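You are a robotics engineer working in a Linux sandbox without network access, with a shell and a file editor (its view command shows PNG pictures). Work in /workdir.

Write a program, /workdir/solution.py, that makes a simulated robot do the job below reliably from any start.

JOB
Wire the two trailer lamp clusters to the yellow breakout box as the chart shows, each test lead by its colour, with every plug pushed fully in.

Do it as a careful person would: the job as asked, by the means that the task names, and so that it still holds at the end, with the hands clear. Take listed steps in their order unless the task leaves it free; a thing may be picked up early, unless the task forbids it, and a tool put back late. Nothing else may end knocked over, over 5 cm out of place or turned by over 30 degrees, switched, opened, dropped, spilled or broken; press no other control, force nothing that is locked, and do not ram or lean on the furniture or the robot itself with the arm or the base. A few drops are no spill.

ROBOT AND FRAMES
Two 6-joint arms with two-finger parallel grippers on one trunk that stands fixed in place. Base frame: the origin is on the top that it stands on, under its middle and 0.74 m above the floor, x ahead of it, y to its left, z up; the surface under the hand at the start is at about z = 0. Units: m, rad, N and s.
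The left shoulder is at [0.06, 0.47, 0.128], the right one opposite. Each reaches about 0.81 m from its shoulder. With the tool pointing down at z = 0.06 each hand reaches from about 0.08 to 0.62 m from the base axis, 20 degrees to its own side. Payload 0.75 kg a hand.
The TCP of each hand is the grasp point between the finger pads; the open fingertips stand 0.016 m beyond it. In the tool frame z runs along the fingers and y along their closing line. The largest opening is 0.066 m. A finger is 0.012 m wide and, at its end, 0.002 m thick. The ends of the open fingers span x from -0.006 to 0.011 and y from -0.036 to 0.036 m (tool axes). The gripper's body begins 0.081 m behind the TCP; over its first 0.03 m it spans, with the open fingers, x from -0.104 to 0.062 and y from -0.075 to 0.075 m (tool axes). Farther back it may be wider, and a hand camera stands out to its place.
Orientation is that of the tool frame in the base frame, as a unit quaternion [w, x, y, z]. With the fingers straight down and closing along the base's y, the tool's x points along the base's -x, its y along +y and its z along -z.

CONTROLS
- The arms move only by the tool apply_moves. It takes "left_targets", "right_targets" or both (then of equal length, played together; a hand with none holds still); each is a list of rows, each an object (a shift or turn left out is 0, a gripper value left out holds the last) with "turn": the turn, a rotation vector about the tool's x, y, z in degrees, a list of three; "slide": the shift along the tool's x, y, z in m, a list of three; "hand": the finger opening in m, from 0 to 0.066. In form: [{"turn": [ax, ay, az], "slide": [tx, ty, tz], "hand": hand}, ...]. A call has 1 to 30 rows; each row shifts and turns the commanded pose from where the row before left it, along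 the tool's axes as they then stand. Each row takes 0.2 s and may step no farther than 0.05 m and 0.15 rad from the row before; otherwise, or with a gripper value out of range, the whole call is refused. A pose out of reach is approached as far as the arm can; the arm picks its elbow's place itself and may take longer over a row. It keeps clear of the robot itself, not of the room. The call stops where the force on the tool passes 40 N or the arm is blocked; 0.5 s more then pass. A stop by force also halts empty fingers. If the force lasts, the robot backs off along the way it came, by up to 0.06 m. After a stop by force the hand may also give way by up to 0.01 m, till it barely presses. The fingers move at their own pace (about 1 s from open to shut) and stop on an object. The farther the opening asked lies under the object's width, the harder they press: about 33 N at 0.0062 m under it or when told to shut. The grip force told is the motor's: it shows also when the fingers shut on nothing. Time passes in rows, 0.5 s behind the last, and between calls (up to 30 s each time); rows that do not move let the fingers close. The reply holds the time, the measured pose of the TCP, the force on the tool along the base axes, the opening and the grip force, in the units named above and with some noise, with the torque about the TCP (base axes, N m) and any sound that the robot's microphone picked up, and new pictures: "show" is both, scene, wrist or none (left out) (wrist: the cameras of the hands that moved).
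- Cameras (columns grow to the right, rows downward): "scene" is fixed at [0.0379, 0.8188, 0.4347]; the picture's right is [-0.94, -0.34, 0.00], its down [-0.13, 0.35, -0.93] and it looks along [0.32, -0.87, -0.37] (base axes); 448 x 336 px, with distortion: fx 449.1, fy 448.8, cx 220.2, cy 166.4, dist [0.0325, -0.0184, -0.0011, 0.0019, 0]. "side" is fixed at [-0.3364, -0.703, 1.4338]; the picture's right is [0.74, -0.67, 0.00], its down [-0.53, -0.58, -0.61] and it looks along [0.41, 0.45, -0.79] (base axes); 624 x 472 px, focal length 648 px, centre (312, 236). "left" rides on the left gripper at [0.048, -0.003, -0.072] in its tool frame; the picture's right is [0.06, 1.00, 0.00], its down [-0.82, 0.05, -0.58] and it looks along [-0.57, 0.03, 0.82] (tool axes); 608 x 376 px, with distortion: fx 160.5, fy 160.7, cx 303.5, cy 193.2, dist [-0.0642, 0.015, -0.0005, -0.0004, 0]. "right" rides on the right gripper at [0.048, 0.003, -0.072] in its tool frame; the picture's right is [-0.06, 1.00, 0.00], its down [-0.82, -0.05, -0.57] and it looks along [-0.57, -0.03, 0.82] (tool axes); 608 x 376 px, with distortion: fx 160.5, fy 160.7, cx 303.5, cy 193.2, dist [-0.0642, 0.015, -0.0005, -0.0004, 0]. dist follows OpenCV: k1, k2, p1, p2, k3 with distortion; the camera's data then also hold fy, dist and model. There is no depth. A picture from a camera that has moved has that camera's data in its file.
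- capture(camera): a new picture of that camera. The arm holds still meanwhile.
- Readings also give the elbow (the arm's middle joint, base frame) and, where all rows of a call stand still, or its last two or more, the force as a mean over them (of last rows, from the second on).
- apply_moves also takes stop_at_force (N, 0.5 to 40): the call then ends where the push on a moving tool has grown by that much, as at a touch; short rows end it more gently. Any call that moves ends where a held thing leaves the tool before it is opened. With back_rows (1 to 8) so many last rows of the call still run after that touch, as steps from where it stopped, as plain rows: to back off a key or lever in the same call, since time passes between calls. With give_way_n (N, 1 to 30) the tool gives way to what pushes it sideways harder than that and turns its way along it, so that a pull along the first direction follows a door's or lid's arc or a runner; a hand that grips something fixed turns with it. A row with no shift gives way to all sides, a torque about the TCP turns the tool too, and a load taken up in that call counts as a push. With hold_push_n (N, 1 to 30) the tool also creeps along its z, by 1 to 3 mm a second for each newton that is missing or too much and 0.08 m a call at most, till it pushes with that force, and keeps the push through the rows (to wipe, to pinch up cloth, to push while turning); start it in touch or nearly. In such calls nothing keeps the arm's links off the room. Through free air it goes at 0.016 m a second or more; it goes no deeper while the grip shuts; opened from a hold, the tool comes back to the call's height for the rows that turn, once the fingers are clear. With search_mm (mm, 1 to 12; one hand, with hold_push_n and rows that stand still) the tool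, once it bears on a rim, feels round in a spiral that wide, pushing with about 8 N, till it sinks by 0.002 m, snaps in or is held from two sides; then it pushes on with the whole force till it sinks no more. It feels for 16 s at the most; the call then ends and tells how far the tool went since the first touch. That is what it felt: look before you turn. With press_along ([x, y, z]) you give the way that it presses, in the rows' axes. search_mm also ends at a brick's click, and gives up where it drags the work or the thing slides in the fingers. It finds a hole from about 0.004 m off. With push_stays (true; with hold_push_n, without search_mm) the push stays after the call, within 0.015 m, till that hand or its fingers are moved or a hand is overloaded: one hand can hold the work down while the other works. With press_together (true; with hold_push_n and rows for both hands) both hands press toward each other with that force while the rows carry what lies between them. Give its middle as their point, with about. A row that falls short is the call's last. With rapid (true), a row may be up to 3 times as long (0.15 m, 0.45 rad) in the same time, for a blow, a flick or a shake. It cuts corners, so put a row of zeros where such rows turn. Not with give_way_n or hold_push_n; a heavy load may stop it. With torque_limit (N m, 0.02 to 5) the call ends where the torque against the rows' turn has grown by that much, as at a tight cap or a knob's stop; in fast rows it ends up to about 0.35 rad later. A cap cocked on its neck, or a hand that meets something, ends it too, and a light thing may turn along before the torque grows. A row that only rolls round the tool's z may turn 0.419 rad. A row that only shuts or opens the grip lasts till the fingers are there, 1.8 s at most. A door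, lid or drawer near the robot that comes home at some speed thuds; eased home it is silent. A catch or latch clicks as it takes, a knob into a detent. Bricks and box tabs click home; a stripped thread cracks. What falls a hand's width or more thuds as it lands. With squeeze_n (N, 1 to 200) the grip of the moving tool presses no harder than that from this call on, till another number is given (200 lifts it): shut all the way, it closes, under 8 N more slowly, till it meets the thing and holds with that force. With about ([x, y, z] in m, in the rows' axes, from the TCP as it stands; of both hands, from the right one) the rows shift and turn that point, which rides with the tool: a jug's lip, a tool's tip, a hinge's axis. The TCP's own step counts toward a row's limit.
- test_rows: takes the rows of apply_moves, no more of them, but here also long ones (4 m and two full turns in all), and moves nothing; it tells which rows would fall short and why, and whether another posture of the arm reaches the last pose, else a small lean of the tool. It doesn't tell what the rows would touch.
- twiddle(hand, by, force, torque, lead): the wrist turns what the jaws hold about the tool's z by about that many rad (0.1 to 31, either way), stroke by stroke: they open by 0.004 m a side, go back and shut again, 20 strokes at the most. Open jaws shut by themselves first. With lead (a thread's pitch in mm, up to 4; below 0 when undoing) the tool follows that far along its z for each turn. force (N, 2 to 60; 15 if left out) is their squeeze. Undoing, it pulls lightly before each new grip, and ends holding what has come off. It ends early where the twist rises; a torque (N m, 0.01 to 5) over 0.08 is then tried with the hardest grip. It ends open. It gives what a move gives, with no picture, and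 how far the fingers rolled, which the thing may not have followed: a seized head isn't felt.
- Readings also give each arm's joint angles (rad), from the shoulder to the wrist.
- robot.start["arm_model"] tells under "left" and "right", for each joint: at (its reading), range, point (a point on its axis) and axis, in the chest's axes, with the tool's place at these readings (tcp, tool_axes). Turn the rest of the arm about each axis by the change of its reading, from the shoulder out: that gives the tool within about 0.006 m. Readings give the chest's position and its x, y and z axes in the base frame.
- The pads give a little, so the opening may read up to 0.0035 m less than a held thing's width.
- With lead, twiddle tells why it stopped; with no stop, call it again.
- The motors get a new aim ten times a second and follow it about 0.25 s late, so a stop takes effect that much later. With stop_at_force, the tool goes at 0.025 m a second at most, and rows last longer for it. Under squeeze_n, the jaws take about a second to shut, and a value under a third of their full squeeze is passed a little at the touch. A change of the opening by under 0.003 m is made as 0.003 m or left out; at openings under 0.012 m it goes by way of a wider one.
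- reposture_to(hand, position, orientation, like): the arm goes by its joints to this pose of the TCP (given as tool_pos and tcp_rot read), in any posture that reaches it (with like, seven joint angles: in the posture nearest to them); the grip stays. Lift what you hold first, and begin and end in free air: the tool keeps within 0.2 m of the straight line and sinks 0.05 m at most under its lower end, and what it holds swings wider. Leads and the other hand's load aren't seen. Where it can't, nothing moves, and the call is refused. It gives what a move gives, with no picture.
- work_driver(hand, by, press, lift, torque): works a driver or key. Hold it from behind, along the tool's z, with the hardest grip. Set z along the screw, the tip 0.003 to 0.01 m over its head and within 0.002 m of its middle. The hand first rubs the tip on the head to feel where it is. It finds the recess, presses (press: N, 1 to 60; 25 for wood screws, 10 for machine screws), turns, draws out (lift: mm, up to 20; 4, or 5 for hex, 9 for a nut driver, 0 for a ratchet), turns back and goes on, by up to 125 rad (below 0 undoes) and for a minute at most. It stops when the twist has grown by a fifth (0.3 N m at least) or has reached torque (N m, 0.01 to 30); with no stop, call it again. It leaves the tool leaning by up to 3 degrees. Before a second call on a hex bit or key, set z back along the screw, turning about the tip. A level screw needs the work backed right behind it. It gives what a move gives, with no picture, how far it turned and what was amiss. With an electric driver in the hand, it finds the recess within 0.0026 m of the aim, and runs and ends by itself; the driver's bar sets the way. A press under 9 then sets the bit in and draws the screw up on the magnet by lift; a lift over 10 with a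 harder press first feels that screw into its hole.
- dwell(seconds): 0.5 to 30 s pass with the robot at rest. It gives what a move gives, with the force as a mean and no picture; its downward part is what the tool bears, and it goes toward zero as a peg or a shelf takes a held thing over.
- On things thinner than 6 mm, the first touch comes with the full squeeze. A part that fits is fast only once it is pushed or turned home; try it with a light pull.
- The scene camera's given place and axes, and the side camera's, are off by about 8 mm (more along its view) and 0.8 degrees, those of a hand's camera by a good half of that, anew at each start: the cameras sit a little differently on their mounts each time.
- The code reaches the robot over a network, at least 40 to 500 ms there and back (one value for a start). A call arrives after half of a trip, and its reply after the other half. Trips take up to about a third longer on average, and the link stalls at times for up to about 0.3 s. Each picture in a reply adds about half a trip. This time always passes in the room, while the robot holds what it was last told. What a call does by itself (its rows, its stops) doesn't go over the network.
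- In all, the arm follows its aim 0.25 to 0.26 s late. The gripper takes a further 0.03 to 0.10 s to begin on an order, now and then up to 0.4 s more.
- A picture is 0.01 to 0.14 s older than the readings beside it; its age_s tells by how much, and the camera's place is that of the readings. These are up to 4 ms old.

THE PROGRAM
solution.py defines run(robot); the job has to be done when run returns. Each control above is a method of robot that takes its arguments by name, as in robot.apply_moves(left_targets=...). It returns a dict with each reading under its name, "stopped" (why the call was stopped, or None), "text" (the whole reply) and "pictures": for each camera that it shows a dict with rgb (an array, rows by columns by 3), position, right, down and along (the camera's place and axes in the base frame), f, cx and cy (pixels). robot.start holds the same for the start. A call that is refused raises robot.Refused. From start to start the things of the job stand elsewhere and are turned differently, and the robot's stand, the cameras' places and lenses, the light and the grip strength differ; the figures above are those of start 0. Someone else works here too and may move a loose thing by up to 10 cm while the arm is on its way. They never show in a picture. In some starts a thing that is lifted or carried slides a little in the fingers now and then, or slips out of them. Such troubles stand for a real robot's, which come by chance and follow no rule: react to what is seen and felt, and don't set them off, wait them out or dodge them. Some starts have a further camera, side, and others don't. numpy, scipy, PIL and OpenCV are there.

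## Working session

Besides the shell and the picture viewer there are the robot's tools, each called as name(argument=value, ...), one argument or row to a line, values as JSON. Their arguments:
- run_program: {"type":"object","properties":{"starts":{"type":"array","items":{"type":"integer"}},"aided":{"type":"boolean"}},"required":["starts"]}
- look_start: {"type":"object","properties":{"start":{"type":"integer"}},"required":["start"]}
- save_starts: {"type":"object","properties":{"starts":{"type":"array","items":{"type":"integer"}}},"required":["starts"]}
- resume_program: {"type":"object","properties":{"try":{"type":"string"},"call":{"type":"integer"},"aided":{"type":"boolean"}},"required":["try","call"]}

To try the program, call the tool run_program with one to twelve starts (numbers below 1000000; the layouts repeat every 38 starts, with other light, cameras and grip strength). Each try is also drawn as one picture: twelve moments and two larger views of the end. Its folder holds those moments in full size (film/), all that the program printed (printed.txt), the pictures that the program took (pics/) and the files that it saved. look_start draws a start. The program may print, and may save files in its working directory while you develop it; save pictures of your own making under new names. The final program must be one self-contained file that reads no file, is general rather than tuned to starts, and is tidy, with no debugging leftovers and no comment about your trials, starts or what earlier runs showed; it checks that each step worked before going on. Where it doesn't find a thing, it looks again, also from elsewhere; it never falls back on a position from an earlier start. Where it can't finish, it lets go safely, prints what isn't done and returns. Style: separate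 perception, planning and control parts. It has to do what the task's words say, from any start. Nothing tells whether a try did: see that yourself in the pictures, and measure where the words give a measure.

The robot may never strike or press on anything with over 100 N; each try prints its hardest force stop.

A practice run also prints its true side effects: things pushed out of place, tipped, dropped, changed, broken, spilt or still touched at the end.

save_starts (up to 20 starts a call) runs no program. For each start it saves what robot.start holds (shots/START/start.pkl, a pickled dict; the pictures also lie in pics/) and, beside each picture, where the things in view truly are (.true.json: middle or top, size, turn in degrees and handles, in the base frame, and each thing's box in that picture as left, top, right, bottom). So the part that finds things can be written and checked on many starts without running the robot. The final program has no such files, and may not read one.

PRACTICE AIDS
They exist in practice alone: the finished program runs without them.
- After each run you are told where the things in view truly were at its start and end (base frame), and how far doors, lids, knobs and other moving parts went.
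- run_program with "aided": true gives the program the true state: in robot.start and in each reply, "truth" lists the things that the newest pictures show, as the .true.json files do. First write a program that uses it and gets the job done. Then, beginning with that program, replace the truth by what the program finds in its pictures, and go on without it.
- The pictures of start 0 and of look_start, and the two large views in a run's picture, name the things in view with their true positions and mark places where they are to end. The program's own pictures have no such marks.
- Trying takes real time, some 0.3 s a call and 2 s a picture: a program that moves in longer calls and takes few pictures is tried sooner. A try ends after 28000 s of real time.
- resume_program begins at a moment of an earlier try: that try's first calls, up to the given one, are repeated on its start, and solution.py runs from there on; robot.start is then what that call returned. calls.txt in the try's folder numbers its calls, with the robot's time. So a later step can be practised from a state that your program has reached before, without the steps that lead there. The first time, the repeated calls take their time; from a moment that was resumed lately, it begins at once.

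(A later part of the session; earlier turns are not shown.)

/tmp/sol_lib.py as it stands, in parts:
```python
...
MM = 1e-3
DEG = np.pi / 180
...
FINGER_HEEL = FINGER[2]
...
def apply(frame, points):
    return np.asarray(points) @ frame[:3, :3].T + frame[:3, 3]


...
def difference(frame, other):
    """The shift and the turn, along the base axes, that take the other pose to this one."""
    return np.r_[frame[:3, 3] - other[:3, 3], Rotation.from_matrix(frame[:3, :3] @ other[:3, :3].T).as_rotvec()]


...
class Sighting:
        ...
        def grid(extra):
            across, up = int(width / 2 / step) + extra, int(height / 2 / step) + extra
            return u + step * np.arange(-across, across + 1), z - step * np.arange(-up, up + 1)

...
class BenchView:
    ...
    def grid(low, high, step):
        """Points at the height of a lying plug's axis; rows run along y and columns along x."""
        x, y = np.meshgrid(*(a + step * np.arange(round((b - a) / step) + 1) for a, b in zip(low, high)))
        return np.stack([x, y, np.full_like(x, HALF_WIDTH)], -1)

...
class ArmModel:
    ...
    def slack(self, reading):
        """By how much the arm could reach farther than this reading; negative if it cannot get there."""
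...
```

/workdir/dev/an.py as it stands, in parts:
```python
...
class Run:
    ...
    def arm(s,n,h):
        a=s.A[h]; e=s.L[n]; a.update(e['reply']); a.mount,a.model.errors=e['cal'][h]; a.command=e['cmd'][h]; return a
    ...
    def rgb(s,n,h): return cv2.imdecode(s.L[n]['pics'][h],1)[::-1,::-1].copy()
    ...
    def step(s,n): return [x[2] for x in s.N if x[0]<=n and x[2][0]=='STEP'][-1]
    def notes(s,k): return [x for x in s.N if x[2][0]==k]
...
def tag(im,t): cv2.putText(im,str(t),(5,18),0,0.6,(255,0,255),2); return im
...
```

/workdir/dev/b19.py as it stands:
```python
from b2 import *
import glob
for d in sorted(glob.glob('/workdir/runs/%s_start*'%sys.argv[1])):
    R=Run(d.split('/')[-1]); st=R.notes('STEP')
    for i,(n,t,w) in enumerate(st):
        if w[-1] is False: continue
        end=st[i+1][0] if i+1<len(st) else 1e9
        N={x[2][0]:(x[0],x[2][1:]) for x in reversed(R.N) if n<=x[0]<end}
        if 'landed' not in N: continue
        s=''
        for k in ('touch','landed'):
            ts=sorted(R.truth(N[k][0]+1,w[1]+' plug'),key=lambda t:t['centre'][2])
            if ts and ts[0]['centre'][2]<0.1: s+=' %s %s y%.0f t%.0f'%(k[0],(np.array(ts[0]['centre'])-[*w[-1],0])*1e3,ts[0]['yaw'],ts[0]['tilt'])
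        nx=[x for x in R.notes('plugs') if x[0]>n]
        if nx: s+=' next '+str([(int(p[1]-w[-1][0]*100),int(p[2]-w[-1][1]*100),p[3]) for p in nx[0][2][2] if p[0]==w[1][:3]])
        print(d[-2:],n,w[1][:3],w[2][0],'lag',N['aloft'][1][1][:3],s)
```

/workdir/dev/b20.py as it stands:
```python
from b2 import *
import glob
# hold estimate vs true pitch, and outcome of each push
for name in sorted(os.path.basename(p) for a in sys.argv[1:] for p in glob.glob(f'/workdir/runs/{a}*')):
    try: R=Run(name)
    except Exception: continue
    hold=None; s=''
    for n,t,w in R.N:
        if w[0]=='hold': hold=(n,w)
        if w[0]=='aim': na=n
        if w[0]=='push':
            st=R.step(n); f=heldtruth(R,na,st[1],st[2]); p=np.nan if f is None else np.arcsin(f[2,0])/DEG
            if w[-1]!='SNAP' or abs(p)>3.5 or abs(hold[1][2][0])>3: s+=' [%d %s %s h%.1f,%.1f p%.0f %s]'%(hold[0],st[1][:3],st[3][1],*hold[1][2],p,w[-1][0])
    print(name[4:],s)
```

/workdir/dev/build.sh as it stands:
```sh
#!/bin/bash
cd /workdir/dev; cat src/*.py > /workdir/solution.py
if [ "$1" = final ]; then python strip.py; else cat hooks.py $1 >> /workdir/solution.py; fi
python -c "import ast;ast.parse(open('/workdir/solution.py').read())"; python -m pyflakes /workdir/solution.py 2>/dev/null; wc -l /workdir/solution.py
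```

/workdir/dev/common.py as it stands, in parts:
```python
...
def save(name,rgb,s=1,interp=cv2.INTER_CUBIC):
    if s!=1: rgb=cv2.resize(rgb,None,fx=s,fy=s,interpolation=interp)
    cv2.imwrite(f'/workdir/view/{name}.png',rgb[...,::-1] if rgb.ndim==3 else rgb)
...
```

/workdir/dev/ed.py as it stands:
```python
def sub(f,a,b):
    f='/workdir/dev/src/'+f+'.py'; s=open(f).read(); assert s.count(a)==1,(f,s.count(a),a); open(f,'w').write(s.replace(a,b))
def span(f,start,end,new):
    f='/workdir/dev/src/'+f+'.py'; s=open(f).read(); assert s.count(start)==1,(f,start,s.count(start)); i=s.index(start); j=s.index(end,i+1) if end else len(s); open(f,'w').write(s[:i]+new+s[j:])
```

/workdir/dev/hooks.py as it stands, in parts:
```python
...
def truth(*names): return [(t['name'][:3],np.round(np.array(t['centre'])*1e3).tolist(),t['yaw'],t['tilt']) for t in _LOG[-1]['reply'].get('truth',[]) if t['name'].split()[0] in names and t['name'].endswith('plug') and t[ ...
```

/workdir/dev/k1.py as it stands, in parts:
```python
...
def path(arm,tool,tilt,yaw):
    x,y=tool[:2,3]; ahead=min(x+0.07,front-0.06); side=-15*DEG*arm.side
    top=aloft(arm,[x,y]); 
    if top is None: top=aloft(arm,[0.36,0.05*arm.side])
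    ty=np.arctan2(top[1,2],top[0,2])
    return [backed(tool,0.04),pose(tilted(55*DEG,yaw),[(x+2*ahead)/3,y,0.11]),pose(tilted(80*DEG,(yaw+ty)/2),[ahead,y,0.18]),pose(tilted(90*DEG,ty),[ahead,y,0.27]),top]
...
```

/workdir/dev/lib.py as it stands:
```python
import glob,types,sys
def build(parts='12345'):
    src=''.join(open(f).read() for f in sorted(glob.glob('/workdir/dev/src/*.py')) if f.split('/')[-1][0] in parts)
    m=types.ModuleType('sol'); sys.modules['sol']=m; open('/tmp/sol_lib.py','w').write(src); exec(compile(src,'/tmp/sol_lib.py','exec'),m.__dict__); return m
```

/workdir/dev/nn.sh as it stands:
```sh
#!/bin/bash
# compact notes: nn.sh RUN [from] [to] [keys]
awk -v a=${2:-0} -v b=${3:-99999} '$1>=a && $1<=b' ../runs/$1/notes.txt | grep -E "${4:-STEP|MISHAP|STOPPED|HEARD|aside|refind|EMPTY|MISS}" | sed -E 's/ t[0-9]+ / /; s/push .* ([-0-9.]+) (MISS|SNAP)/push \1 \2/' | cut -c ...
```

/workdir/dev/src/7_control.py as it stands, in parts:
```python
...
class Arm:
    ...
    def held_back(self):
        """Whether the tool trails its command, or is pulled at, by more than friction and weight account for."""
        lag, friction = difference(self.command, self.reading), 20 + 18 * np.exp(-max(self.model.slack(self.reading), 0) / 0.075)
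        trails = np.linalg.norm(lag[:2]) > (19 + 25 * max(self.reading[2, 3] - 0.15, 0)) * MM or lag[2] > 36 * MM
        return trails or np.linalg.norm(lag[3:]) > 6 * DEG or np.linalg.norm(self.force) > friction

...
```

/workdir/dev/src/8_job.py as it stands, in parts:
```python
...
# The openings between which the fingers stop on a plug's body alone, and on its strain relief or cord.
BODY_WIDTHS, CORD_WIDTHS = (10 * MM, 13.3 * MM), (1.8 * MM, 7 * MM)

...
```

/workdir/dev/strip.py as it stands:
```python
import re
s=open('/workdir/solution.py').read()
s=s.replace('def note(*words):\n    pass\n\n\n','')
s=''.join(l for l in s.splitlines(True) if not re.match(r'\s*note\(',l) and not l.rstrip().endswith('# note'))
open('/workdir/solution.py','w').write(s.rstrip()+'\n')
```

```bash
cd /workdir/dev; for s in 3 15; do echo == $s; ./nn.sh 037_start$s 0 1500 'STEP|snag|MISHAP|STOPPED|HEARD|EMPTY|refind|aside' 130; done
```

```text
== 3
16 STEP brown right (right,TAIL) (0.346,0.181) 23 (38,40,0) (-0,24) 0.898 0 (0.297,-0.0375)
32 snag (-0.675,-2.06,38.1,57.8,-22.6,0.291) (1.9,2.4,-6.5) (0.387,0.178,0.2)
32 aside None
39 MISHAP a cord is caught
41 STEP green right (right,TURN) (0.353,-0.012) -10 (30,0,0) (-0,24) 1.82 0 (0.357,-0.0175)
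110 STEP green right (box,R) (0.348,-0.052) 19 (30,0,0) (-0,-24) -18.2 0.0909 False
219 aside (0.17,(0.313,-0.0375))
228 MISHAP the green plug is not held well
230 STEP green left (box,R) (0.315,-0.0365) 18 (30,0,0) (0,24) -20 0 False
282 STEP black left (box,58L) (0.354,0.316) -1 (30,0,0) (0,-24) 2.34 0 (0.298,0.232)
385 STEP black left (left,TAIL) (0.289,0.252) 98 (30,0,0) (0,-24) -20 0 False
448 STEP yellow left (left,TURN) (0.394,0.0865) 8 (30,0,0) (0,24) 2.37 0 (0.268,0.112)
531 STEP yellow left (box,L) (0.28,0.105) -63 (30,20,0) (0,24) -19.6 0.00313 False
590 STEP blue left (left,FOG) (0.341,-0.081) 21 (30,-20,0) (0,-24) 1.3 0 (0.237,0.0726)
661 STEP blue left (box,54G) (0.242,0.087) -61 (30,20,0) (0,24) -19.4 0.0125 False
744 STEP red right (box,54) (0.391,-0.246) 9 (30,0,0) (-0,-24) 0.767 0.0366 (0.328,-0.108)
810 STEP red right (right,STOP) (0.339,-0.102) -39 (30,0,0) (-0,-24) -19.3 0.0345 False
865 STEP brown right (right,TAIL) (0.322,0.19) 79 (38,0,0) (-0,24) 4.53 0.107 (0.297,0.0125)
882 snag (-1.58,-1.62,44.1,66.4,-33.5,-1.58) (2.6,2.3,-7.4) (0.388,0.186,0.194)
882 aside None
888 MISHAP a cord is caught
890 STEP brown left (box,58R) (0.357,0.198) 104 (30,-20,0) (0,24) 3.29 0 (0.222,-0.0775)
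961 STEP brown right (right,TAIL) (0.241,-0.102) -131 (30,40,0) (-0,24) -19.3 0 False
979 aside (0.114,(0.327,-0.118))
990 MISHAP the brown plug is not held well
992 STEP brown right (right,TAIL) (0.33,-0.12) 0 (30,0,0) (-0,24) -20 0 False
== 15
10 MISHAP a pose was out of reach
20 STEP brown right (right,TAIL) (0.341,0.157) 9 (38,20,0) (-0,24) 1.09 0 (0.297,-0.114)
37 snag (-1.61,0.2,37.4,51,-31.4,-6.11) (1.9,1.9,-6.6) (0.397,0.147,0.169)
37 aside None
44 MISHAP a cord is caught
46 STEP brown right (right,TAIL) (0.333,0.193) 70 (38,0,0) (-0,24) 1.21 0.023 (0.267,-0.114)
59 MISHAP the grip on the brown plug is not clean
61 STEP green right (right,TURN) (0.382,-0.017) -3 (30,0,0) (-0,24) 1.71 0 (0.357,-0.00429)
134 STEP green right (box,R) (0.367,-0.014) 39 (30,0,0) (-0,-24) -18.2 0.0899 False
151 aside (0.504,(0.312,-0.0843))
162 MISHAP the green plug is not held well
168 STEP green left (box,R) (0.324,-0.0805) -5 (30,0,0) (0,24) -20 0 False
220 STEP black left (left,TAIL) (0.357,0.32) 13 (30,0,0) (0,-24) 2.35 0 (0.267,0.135)
306 STEP black left (box,58L) (0.278,0.14) -49 (30,20,0) (0,-24) -19.7 0 False
352 STEP yellow left (left,TURN) (0.365,0.115) 35 (30,0,0) (0,-24) 2.33 0 (0.267,0.105)
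430 STEP yellow left (box,L) (0.279,0.133) -43 (30,0,0) (0,24) -20 0 False
485 STEP red right (box,54) (0.372,-0.238) -6 (30,0,0) (-0,-24) 1.46 0.046 (0.328,-0.115)
562 STEP red right (right,STOP) (0.331,-0.121) -43 (30,0,0) (-0,-24) -13.5 0.023 False
619 STEP brown left (box,58R) (0.338,0.222) 84 (30,0,0) (0,24) 3.07 0.00104 (0.207,-0.0749)
633 MISHAP the grip on the brown plug is not clean
639 STEP blue left (left,FOG) (0.387,-0.152) -70 (38,20,0) (0,-24) 4.21 0.00104 (0.267,0.0751)
655 snag (-2.36,1.39,36.9,-53.2,-23.5,-5.05) (0.4,-3,-5.9) (0.369,-0.164,0.198)
655 aside None
662 MISHAP a cord is caught
664 STEP blue left (left,FOG) (0.417,-0.0995) -24 (38,-20,0) (0,-24) 4.88 0.0312 (0.267,0.0751)
681 snag (-1.24,0.665,36.3,-56.4,-23.5,-0.985) (1.4,-2,-7.1) (0.372,-0.114,0.201)
681 aside None
688 MISHAP a cord is caught
690 STEP blue left (left,FOG) (0.41,-0.0985) -35 (30,0,0) (0,-24) 6.03 0.0129 (0.267,0.0751)
768 STEP blue left (box,54G) (0.24,0.078) -102 (30,0,0) (0,24) -19.9 0.00313 False
839 STEP brown left (right,TAIL) (0.336,0.222) 85 (15,0,0) (to,(0.222,-0.0749)) 8.51 0.0094 (0.297,0.00513)
852 MISHAP the grip on the brown plug is not clean
854 STEP brown left (right,TAIL) (0.335,0.221) 85 (45,0,0) (to,(0.222,-0.0949)) 10.4 0.00731 (0.297,0.00513)
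856 MISHAP the brown plug was not where it could be gripped
858 STEP brown left (box,58R) (0.334,0.222) 85 (30,20,0) (0,24) 9.39 0.00104 (0.312,0.0251)
860 MISHAP the brown plug was not where it could be gripped
862 STEP brown left (box,58R) (0.334,0.221) 86 (30,-20,0) (0,24) 11.4 0.00209 (0.312,0.0251)
875 MISHAP the grip on the brown plug is not clean
877 STEP brown left (box,58R) (0.337,0.224) 85 (0,0,0) (to,(0.297,0.00513)) 16.7 0.0188 (0.222,-0.0649)
922 STEP brown right (box,58R) (0.292,0.005) -8 (30,0,0) (-0,-24) -20 0 False
971 STEP brown right (right,TAIL) (0.254,-0.114) -60 (30,0,0) (-0,24) -19.6 0.0219 False
```

```bash
cd /workdir/runs; for s in 16 18 23 24 29; do echo "== $s $(stat -c %y 037_start$s/notes.txt | cut -c12-19) $(ls -t 037_start$s/.link | head -2 | tr '\n' ' ')"; cat 037_start$s/printed.txt; tail -2 037_start$s/notes.txt | cut -c1-150; done; dmesg 2>/dev/null | tail -3; cd ../dev; for s in 16 18 23 24 29; do echo == $s; ./nn.sh 037_start$s 0 1500 'snag|MISHAP|STOPPED|HEARD|EMPTY|refind' 130; done
```

```text
== 16 16:36:56 call644 call643 
Trying anew: a cord is caught.
630 t924 aim 5 (-5.82,-0.452,0.0666) (-0.316,0.118,-0.135)
639 t937 push 1.8 5:5.5 5:11.0 5:13.8 5:15.7 15.7 SNAP
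== 18 16:36:38 call611 call610 
577 t962 aim 4 (-3.87,-0.482,0.242) (0.341,0.192,-0.0858)
605 t1007 push 2.1 5:3.1 5:5.3 5:6.3 5:6.8 6:7.4 7:11.0 6:11.6 7:12.1 8:12.7 9:13.0 10:13.5 11:14.1 12:15.5 15.8 SNAP
== 23 16:48:15 call639 call638 
Trying anew: stopped in row 1 (right hand): the held thing left the tool; the commanded pose is now the measured one.
634 t992 locate 6 (0.00217,-0.258,0.137) 0.0928
638 t998 near 2 (0.184,0.584,0.637) (-21.9,0.0389,1.22)
== 24 16:38:14 call619 call618 
Trying anew: the brown plug is not held well.
605 t960 aside (0.889,(0.333,0.0027))
618 t978 MISHAP the brown plug is not held well
== 29 16:36:25 call561 call560 
Trying anew: a cord is caught.
Trying anew: the blue plug is not held well.
Trying anew: the blue plug is not held well.
544 t1010 aside (0.541,(0.305,0.0299))
555 t1023 MISHAP the blue plug is not held well
== 16
32 snag (-2.42,-2.36,38,52.9,-27.9,-1.62) (2.1,2.8,-6.9) (0.391,0.172,0.2)
39 MISHAP a cord is caught
== 18
10 MISHAP a pose was out of reach
== 23
585 HEARD thud
585 STOPPED stopped in row 1 (right hand): the held thing left the tool; the commanded pose is now the measured one
587 MISHAP stopped in row 1 (right hand): the held thing left the tool; the commanded pose is now the measured one
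== 24
618 MISHAP the brown plug is not held well
== 29
451 snag (-3.54,-1.8,55.3,-77.4,-44.5,-6.31) (2.8,-2.2,-12.4) (0.406,-0.116,0.179)
458 MISHAP a cord is caught
522 MISHAP the blue plug is not held well
555 MISHAP the blue plug is not held well
```

```bash
cd /workdir/dev; cat > b22.py <<'E'
from an import *
import glob
rows=[]
for p in sorted(glob.glob('/workdir/runs/%s*'%sys.argv[1])):
    if not os.path.exists(p+'/log2.pkl'): continue
    R=Run(os.path.basename(p)); g=None
    for n,t,w in R.N:
        if w[0]=='grip': g=n
        if w[0] in('aloft','snag') and g:
            h=R.step(n)[2]; out=[]
            for k in range(g+1,n+1):
                if 'left_tool_pos' not in R.L[k]['reply']: continue
                a=R.arm(k,h); lag=difference(a.command,a.reading); sl=a.model.slack(a.reading)
                rows.append((a.reading[2,3],sl,np.linalg.norm(lag[:2])/MM,lag[2]/MM,np.linalg.norm(lag[3:])/DEG,np.linalg.norm(a.force)-(20+18*np.exp(-max(sl,0)/0.075)),np.linalg.norm((a.reading[:2,3]-a.model.shoulder[:2]))))
            g=None
r=np.array(rows)
for lo,hi in ((0,.06),(.06,.12),(.12,.18),(.18,.25),(.25,.35),(.35,.6)):
    for d0,d1 in ((0,.5),(.5,.6),(.6,.9)):
        m=r[(r[:,0]>=lo)&(r[:,0]<hi)&(r[:,6]>=d0)&(r[:,6]<d1)]
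        if len(m): print('z',lo,'dist',d0,len(m),'xy,z,rot,force-lim  med',np.median(m[:,2:6],0),'max',m[:,2:6].max(0))
E
python b22.py 037
```

```text
z 0 dist 0 25 xy,z,rot,force-lim  med [ 1.7  8.1  1.  -9.9] max [ 8.6 20.2  2.6 -8.9]
z 0 dist 0.5 10 xy,z,rot,force-lim  med [ 3.6 20.9  2.  -7.4] max [ 6.6 31.7  3.  -3. ]
z 0 dist 0.6 23 xy,z,rot,force-lim  med [ 4.8 27.7  2.6 -3.8] max [ 8.  33.4  3.7 -1.6]
z 0.06 dist 0 51 xy,z,rot,force-lim  med [ 2.1  8.5  1.5 -9.5] max [ 6.4 17.3  2.3 -6.2]
z 0.06 dist 0.5 19 xy,z,rot,force-lim  med [ 3.5 18.8  2.1 -8.4] max [ 6.2 23.8  2.6 -4.6]
z 0.06 dist 0.6 26 xy,z,rot,force-lim  med [ 3.5 28.   2.7 -5.3] max [ 5.  35.2  3.7 -1.9]
z 0.12 dist 0 44 xy,z,rot,force-lim  med [  1.3   8.1   1.3 -11.1] max [ 2.7 17.5  2.1 -6.9]
z 0.12 dist 0.5 18 xy,z,rot,force-lim  med [  1.3  17.8   1.9 -10.6] max [ 4.1 28.6  3.1 -5.3]
z 0.12 dist 0.6 28 xy,z,rot,force-lim  med [  2.4  29.1   2.8 -12.5] max [ 5.  37.4  3.6 -4.1]
z 0.18 dist 0 55 xy,z,rot,force-lim  med [  2.2  14.    2.1 -13.2] max [  4.1  20.9   2.8 -11.5]
z 0.18 dist 0.5 26 xy,z,rot,force-lim  med [  2.5  24.4   2.9 -16. ] max [  4.7  30.    3.2 -14. ]
z 0.18 dist 0.6 23 xy,z,rot,force-lim  med [  3.2  32.3   3.2 -19.5] max [ 7.5 44.1  4.3 -5.4]
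z 0.25 dist 0 65 xy,z,rot,force-lim  med [  1.8  13.5   1.9 -13.7] max [  7.4  19.2   2.6 -12.2]
z 0.25 dist 0.5 22 xy,z,rot,force-lim  med [  5.2  21.    2.2 -12.2] max [ 9.5 26.9  2.7 -7.5]
z 0.25 dist 0.6 21 xy,z,rot,force-lim  med [ 6.8 21.5  1.9 -7.7] max [12.2 25.5  2.8 -4.6]
z 0.35 dist 0 125 xy,z,rot,force-lim  med [  4.1  13.5   1.8 -14.6] max [ 15.8  19.9   2.7 -11. ]
z 0.35 dist 0.5 79 xy,z,rot,force-lim  med [  9.2  21.3   2.3 -18.3] max [14.4 35.   3.7 -6.5]
z 0.35 dist 0.6 11 xy,z,rot,force-lim  med [  9.   26.2   2.5 -20.8] max [12.9 29.5  2.9 -8.4]
```

```bash
cd /workdir/dev; python b20.py 037; for s in 3 13 15 24 29 12; do echo == $s; ./nn.sh 037_start$s 0 1500 'hold [0-9.]+ None|not held|not clean|hold [0-9.]+ \(-?([7-9]|[0-9][0-9])|grip (0|1\.|[7-9]|1[3-9]|2[0-9])' 100; done; python b19.py 035 | tail -14;  python b19.py 037 | tail -9
```

```text
start12 
start13  [176 bla TAIL h-0.4,1.5 p6 S] [229 bla 58L h1.4,-1.6 p0 M] [373 yel L h0.0,-0.6 p1 M] [479 blu FOG h4.4,0.2 p1 M] [504 blu FOG h4.3,0.4 p1 S] [683 gre R h-6.2,1.7 pnan M] [705 gre R h-6.2,1.7 pnan M] [729 gre R h-6.2,1.7 pnan M] [754 gre R h-5.6,1.1 pnan M] [803 gre R h-0.6,-2.0 pnan M]
start15  [391 yel TURN h-5.0,1.5 p5 S] [446 yel L h-1.0,1.4 p4 S] [783 blu 54G h-0.7,-2.2 p0 M]
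start17  [336 yel L h-4.2,-1.1 p5 S] [401 yel TURN h6.6,0.5 p0 S] [477 bla TAIL h6.2,-3.3 p1 S] [771 red 54 h3.2,-0.7 p3 M]
start19  [57 bro 58R h0.0,-0.0 p1 M] [82 bro 58R h-0.2,0.2 p1 M] [107 bro 58R h-0.2,0.2 p1 M] [132 bro 58R h0.0,-0.0 p1 M] [278 bla TAIL h3.6,1.1 p1 M] [308 bla TAIL h3.9,0.9 p0 S]
start22  [171 bla 58L h5.0,-0.3 p1 S] [295 yel TURN h-5.2,-1.0 p2 S]
start3  [125 gre R h-2.2,2.7 pnan M] [148 gre R h-3.2,3.6 pnan M] [173 gre R h-3.5,3.9 pnan M] [196 gre R h-3.5,3.9 pnan M] [321 bla 58L h-0.4,0.4 p2 M] [401 bla TAIL h-2.0,1.8 p4 S] [487 yel TURN h-4.6,0.2 p3 S] [678 blu 54G h-2.6,1.0 p5 M] [702 blu 54G h-4.2,1.2 p6 S] [1007 bro TAIL h2.4,-2.8 p-4 S]
== 3
228 MISHAP the green plug is not held well
978 hold 11.8 (7.53,-2.87)
979 hold 11.8 (7.8,-3.22)
990 MISHAP the brown plug is not held well
== 13
776 hold 11.9 (-7.22,2.21)
777 hold 11.9 (-7.15,2.28)
786 MISHAP the green plug is not held well
== 15
56 grip 0
59 MISHAP the grip on the brown plug is not clean
150 hold 12 (15.2,-4.5)
151 hold 12 (13.5,-3.08)
162 MISHAP the green plug is not held well
629 grip 15.6
633 MISHAP the grip on the brown plug is not clean
849 grip 15.6
852 MISHAP the grip on the brown plug is not clean
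872 grip 0
875 MISHAP the grip on the brown plug is not clean
== 24
604 hold 11.8 (8.97,0.189)
605 hold 11.8 (8.56,0.299)
618 MISHAP the brown plug is not held well
== 29
503 hold 11.9 (11.7,-1.13)
504 hold 11.9 (11.4,-1.03)
522 MISHAP the blue plug is not held well
555 MISHAP the blue plug is not held well
== 12
96 grip 1.7
100 MISHAP the grip on the brown plug is not clean
112 grip 1.7
116 MISHAP the grip on the brown plug is not clean
t7 562 gre r lag [-1.6 -0.6 12.8]  next [(0, -2, 50)]
t7 663 red r lag [-1.2 -6.1 13.9]  t [13.7 -0.4  7. ] y105 t90 l [13.7 -0.4  7. ] y105 t90 next [(2, -2, 18)]
t8 16 yel l lag [-0.1  2.6  7.7]  t [ 16.3 -15.    8. ] y78 t81 l [ 16.3 -15.    8. ] y78 t81 next [(1, 1, -27)]
t8 140 blu l lag [-1.6 11.8 22.9]  t [ -8.6 -28.   10. ] y-13 t74 l [ -8.6 -28.   10. ] y-13 t74 next [(-1, -2, -60)]
t8 305 gre r lag [-1.4 -9.3 22.9]  next [(-1, -3, 44)]
t8 434 red r lag [ 0.  -8.4 21.5]  t [13.8  4.   8. ] y-179 t81 l [13.8  4.   8. ] y-179 t81 next [(0, 0, 37)]
t8 558 bro l lag [-3.   0.4 12.4]  t [ 57.4 -48.   10. ] y90 t69 l [ 57.4 -48.   10. ] y90 t69 next [(10, 13, -3), (5, -4, 1)]
t8 715 bla l lag [-1.6  0.4 12.8]  t [  8.6 -11.1  10. ] y-1 t69 l [  8.6 -11.1  10. ] y-1 t69 next [(0, -1, -11)]
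t9 16 bro l lag [-2.6  6.1 12.7]  t [ 1.2  0.9 10. ] y166 t72 l [ 1.2  0.9 10. ] y166 t72 next [(1, -1, -26)]
t9 132 yel l lag [-1.   1.3 12. ]  t [  3.2 -11.8  10. ] y-7 t73 l [  3.2 -11.8  10. ] y-7 t73 next [(0, 0, -51)]
t9 249 bla l lag [-2.6  4.3 13.1]  t [ 2.9  2.9 10. ] y163 t69 l [ 2.9  2.9 10. ] y163 t69 next [(0, 3, -26)]
t9 378 blu l lag [-2.5  9.5 19.8]  t [  3. -13.   9.] y94 t79 l [  3. -13.   9.] y94 t79 next [(0, 1, -33)]
t9 453 gre r lag [ -5.  -14.6  24.7]  next [(0, -3, 13)]
t9 575 red r lag [ 2.8 -7.9 13.3]  t [ 3.1 22.9  8. ] y-164 t84 l [ 3.1 22.9  8. ] y-164 t84 next [(0, 2, 49)]
13 439 blu l lag [-3.6 12.  16.9]  t [11.  -9.1  7. ] y90 t90 l [11.  -9.1  7. ] y90 t90 next [(1, -2, -60)]
13 595 gre r lag [ -2.1 -10.1  18.9]  next [(0, 0, 44)]
13 863 red r lag [-1.9 -5.  11. ]  t [6.8 0.7 7. ] y106 t90 l [6.8 0.7 7. ] y106 t90 next [(1, -2, 13)]
15 61 gre r lag [-3.3 -5.  15.3]  next [(1, 0, 39)]
15 220 bla l lag [-0.4  3.3  7.6]  t [10.9 -9.   9. ] y83 t76 l [10.9 -9.   9. ] y83 t76 next [(1, 0, -49)]
15 352 yel l lag [-2.   7.9 13.2]  t [13.7 -0.2 10. ] y101 t85 l [13.7 -0.2  9. ] y103 t84 next [(1, 2, -43)]
15 485 red r lag [ 2.6  0.1 11. ]  t [ 6.3 -4.2  7. ] y100 t85 l [ 6.3 -4.2  7. ] y100 t86 next [(0, 0, -43)]
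15 690 blu l lag [-5.1 10.3 19.9]  t [  5.1 -12.1   7. ] y-71 t88 l [  5.1 -12.1   7. ] y-71 t88 next [(-2, 0, -102)]
15 877 bro l lag [-2.4  2.2  9.4]  t [  9.9 -25.1   7. ] y76 t90 l [  9.9 -25.1   7. ] y76 t90 next [(6, 7, -8), (0, 0, -10)]Traceback (most recent call last):
  File "/workdir/dev/b19.py", line 4, in <module>
    R=Run(d.split('/')[-1]); st=R.notes('STEP')
  File "/workdir/dev/an.py", line 7, in __init__
    s.L,s.N=pickle.load(open(f'/workdir/runs/{name}/log2.pkl','rb')); s.st=s.L[0]['reply']; s.A={h:Arm(s.st,h) for h in('left','right')}
                        ~~~~^^^^^^^^^^^^^^^^^^^^^^^^^^^^^^^^^^^^^^^
FileNotFoundError: [Errno 2] No such file or directory: '/workdir/runs/037_start16/log2.pkl'
```

```bash
cd /workdir/dev; ./nn.sh 037_start15 45 60 . 130; ./nn.sh 037_start15 619 633 . 130; ./nn.sh 037_start15 862 900 'STEP|hover|shaft|down|grip' 130;  ./nn.sh 037_start12 84 200 'STEP|hover|shaft|down|grip' 130; cat > v.py <<'E'
from b2 import *
R=Run('037_start15'); o=[]
for n in (47,620,863):
    h=R.step(n)[2]; o.append(tag(cv2.resize(R.rgb(n,h)[20:300,90:520],None,fx=1.3,fy=1.3),n)); print(n,[(np.round(np.array(t['centre'])*1e3),t['yaw'],t['tilt']) for t in R.truth(n,'brown plug')], R.step(n)[4]*1e3)
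for n in (56,629,872):
    h=R.step(n)[2]; a=R.arm(n-1,h); print(n,apply(a.tool,FINGER_HEEL)*1e3,[(np.round(np.array(t['centre'])*1e3),t['yaw'],t['tilt']) for t in R.truth(n,'brown plug')])
R=Run('037_start12'); n=R.notes('STEP')[1][0]+1; o.append(tag(cv2.resize(R.rgb(n,R.step(n)[2])[20:300,90:520],None,fx=1.3,fy=1.3),n))
save('a',grid(o,2))
E
python v.py && echo ok
```

```text
46 plugs 2 ((yel,36,11,17,0.792),(yel,37,7,20,0.784),(blu,37,-11,-17,0.846),(blu,38,-6,-13,0.84),(bla,37,27,13,0.816),(bla,36,32,1
46 STEP brown right (right,TAIL) (0.333,0.193) 70 (38,0,0) (-0,24) 1.21 0.023 (0.267,-0.114)
47 hover (0.836,(-0.5,0),0)
47 shaft (0,0.0608,0.0656,0.0692)
54 down 0 (1.35,0.69,10.8)
56 grip 0
59 MISHAP the grip on the brown plug is not clean
619 plugs 6 ((blu,39,-15,-70,0.806),(blu,42,-11,-32,0.537),(bro,34,22,84,0.78),(bro,35,19,93,0.694))
619 STEP brown left (box,58R) (0.338,0.222) 84 (30,0,0) (0,24) 3.07 0.00104 (0.207,-0.0749)
620 hover (0.884,(-0.5,0),1)
620 shaft (0.00894,0.0641,0.0696,0.0732)
627 down 0 (0.177,0.211,0.365)
629 grip 15.6
633 MISHAP the grip on the brown plug is not clean
862 STEP brown left (box,58R) (0.334,0.221) 86 (30,-20,0) (0,24) 11.4 0.00209 (0.312,0.0251)
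863 hover (0.763,(-0.5,0.5),0)
863 shaft (0.0941,0.285,0.272,0.223)
870 down 0 (-1.51,-4.35,7.48)
872 grip 0
875 MISHAP the grip on the brown plug is not clean
877 STEP brown left (box,58R) (0.337,0.224) 85 (0,0,0) (to,(0.297,0.00513)) 16.7 0.0188 (0.222,-0.0649)
878 hover (0.927,(-1,-0.5),3)
878 shaft (0.0259,0.218,0.352,0.302)
885 down 0 (0.861,-0.444,2.34)
887 grip 12
86 STEP brown right (box,58R) (0.353,-0.036) 15 (30,0,0) (-0,-24) -17.8 0.109 False
87 hover (0.935,(-0.5,0),0)
87 shaft (0.126,0.0846,0.0778,0.0744)
94 down 32 (-0.402,-0.472,-0.245)
96 grip 1.7
100 MISHAP the grip on the brown plug is not clean
102 STEP brown right (box,58R) (0.354,-0.034) 16 (38,0,0) (-0,-24) -16.5 0.0731 False
103 hover (0.962,(-1.5,0),1)
103 shaft (0.144,0.0954,0.0877,0.0854)
110 down 32 (0.368,-2.15,-1.56)
112 grip 1.7
116 MISHAP the grip on the brown plug is not clean
118 STEP brown right (box,58R) (0.353,-0.034) 18 (15,0,0) (to,(0.309,0.0261)) -11.1 0.0711 False
119 hover (1,(1,0),-1)
119 shaft (0.103,0.0679,0.068,0.0697)
126 down 18 (0.0677,-1.37,-1.12)
128 grip 11.9
144 STEP brown right (box,58R) (0.309,0.0258) 23 (30,0,0) (-0,-24) -20 0 False
145 hover (0.961,(-0.5,1.5),0)
145 shaft (0,0.0608,0.0656,0.0692)
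152 down 0 (0.105,-0.245,0.144)
154 grip 11.9
186 STEP black left (left,TAIL) (0.383,0.271) -1 (30,0,0) (0,-24) 0.122 0 (0.354,0.146)
187 hover (0.909,(0.5,1),0)
187 shaft (0,0.0608,0.0656,0.0692)
194 down 0 (-0.676,-0.0351,-0.142)
196 grip 11.9
47 [(array([343., 190.,   7.]), -20.0, 90), (array([353., 177.,   7.]), -29.0, 88)] [333.  192.5]
620 [(array([347., 219.,   7.]), -5.0, 90), (array([357., 190.,   7.]), 3.0, 90)] [338.  221.5]
863 [(array([343., 219.,   7.]), -4.0, 90), (array([354., 191.,   7.]), 5.0, 90)] [334. 221.]
56 [331.8 187.7  14.3] [(array([343., 191.,   7.]), -26.0, 90), (array([356., 183.,   6.]), -28.0, 90)]
629 [336.9 217.2   4.8] [(array([345., 219.,   7.]), -7.0, 90), (array([355., 191.,   7.]), 3.0, 90)]
872 [329.9 213.6  12.9] [(array([347., 222.,   7.]), -5.0, 90), (array([358., 194.,   7.]), 7.0, 90)]
ok
```

View /workdir/view/a.png

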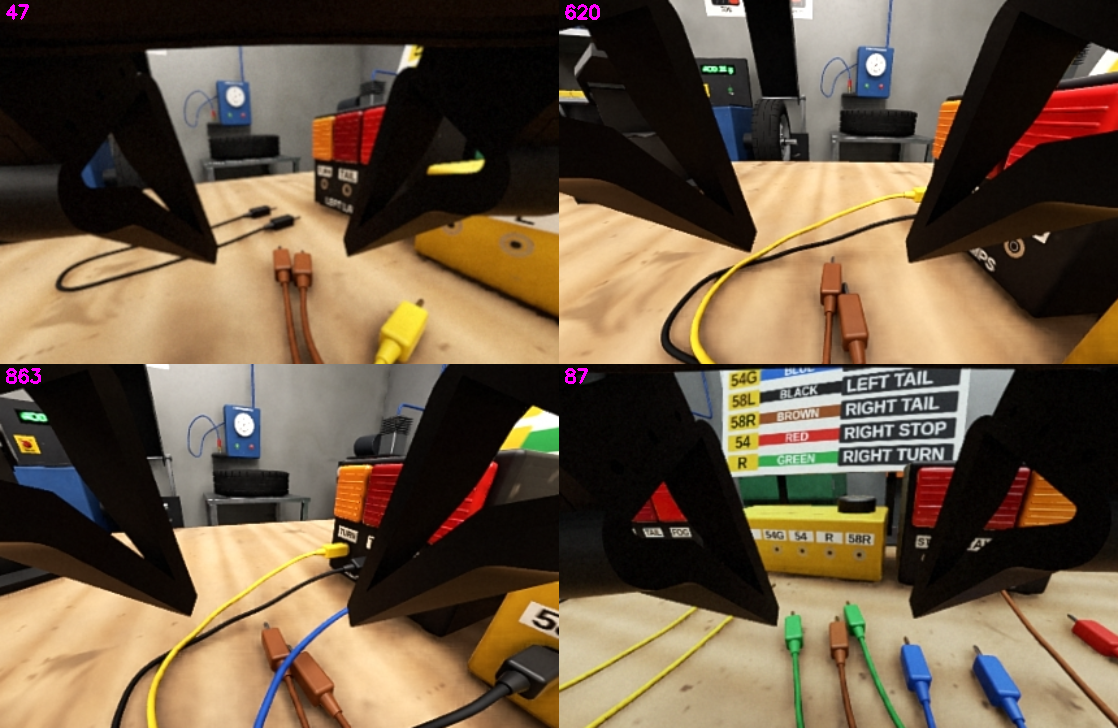

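```bash
cd /workdir/dev; cat > e.py <<'E'
from ed import *
sub('7_control','''        trails = np.linalg.norm(lag[:2]) > (19 + 25 * max(self.reading[2, 3] - 0.15, 0)) * MM or lag[2] > 36 * MM
''','''        sag = max(34 * MM, 0.073 * np.linalg.norm((self.reading[:3, 3] - self.model.shoulder)[:2]))
        trails = np.linalg.norm(lag[:2]) > (19 + 25 * max(self.reading[2, 3] - 0.15, 0)) * MM or lag[2] > sag
''')
sub('8_job','(1.8 * MM, 7 * MM)','(1.2 * MM, 7 * MM)')
E
python e.py; ./build.sh; rm -rf /workdir/runs/0[0-2]*/.link /workdir/runs/0[0-2]*/pics; du -sh /workdir/runs
```

```text
1895 /workdir/solution.py
6.1G	/workdir/runs
```

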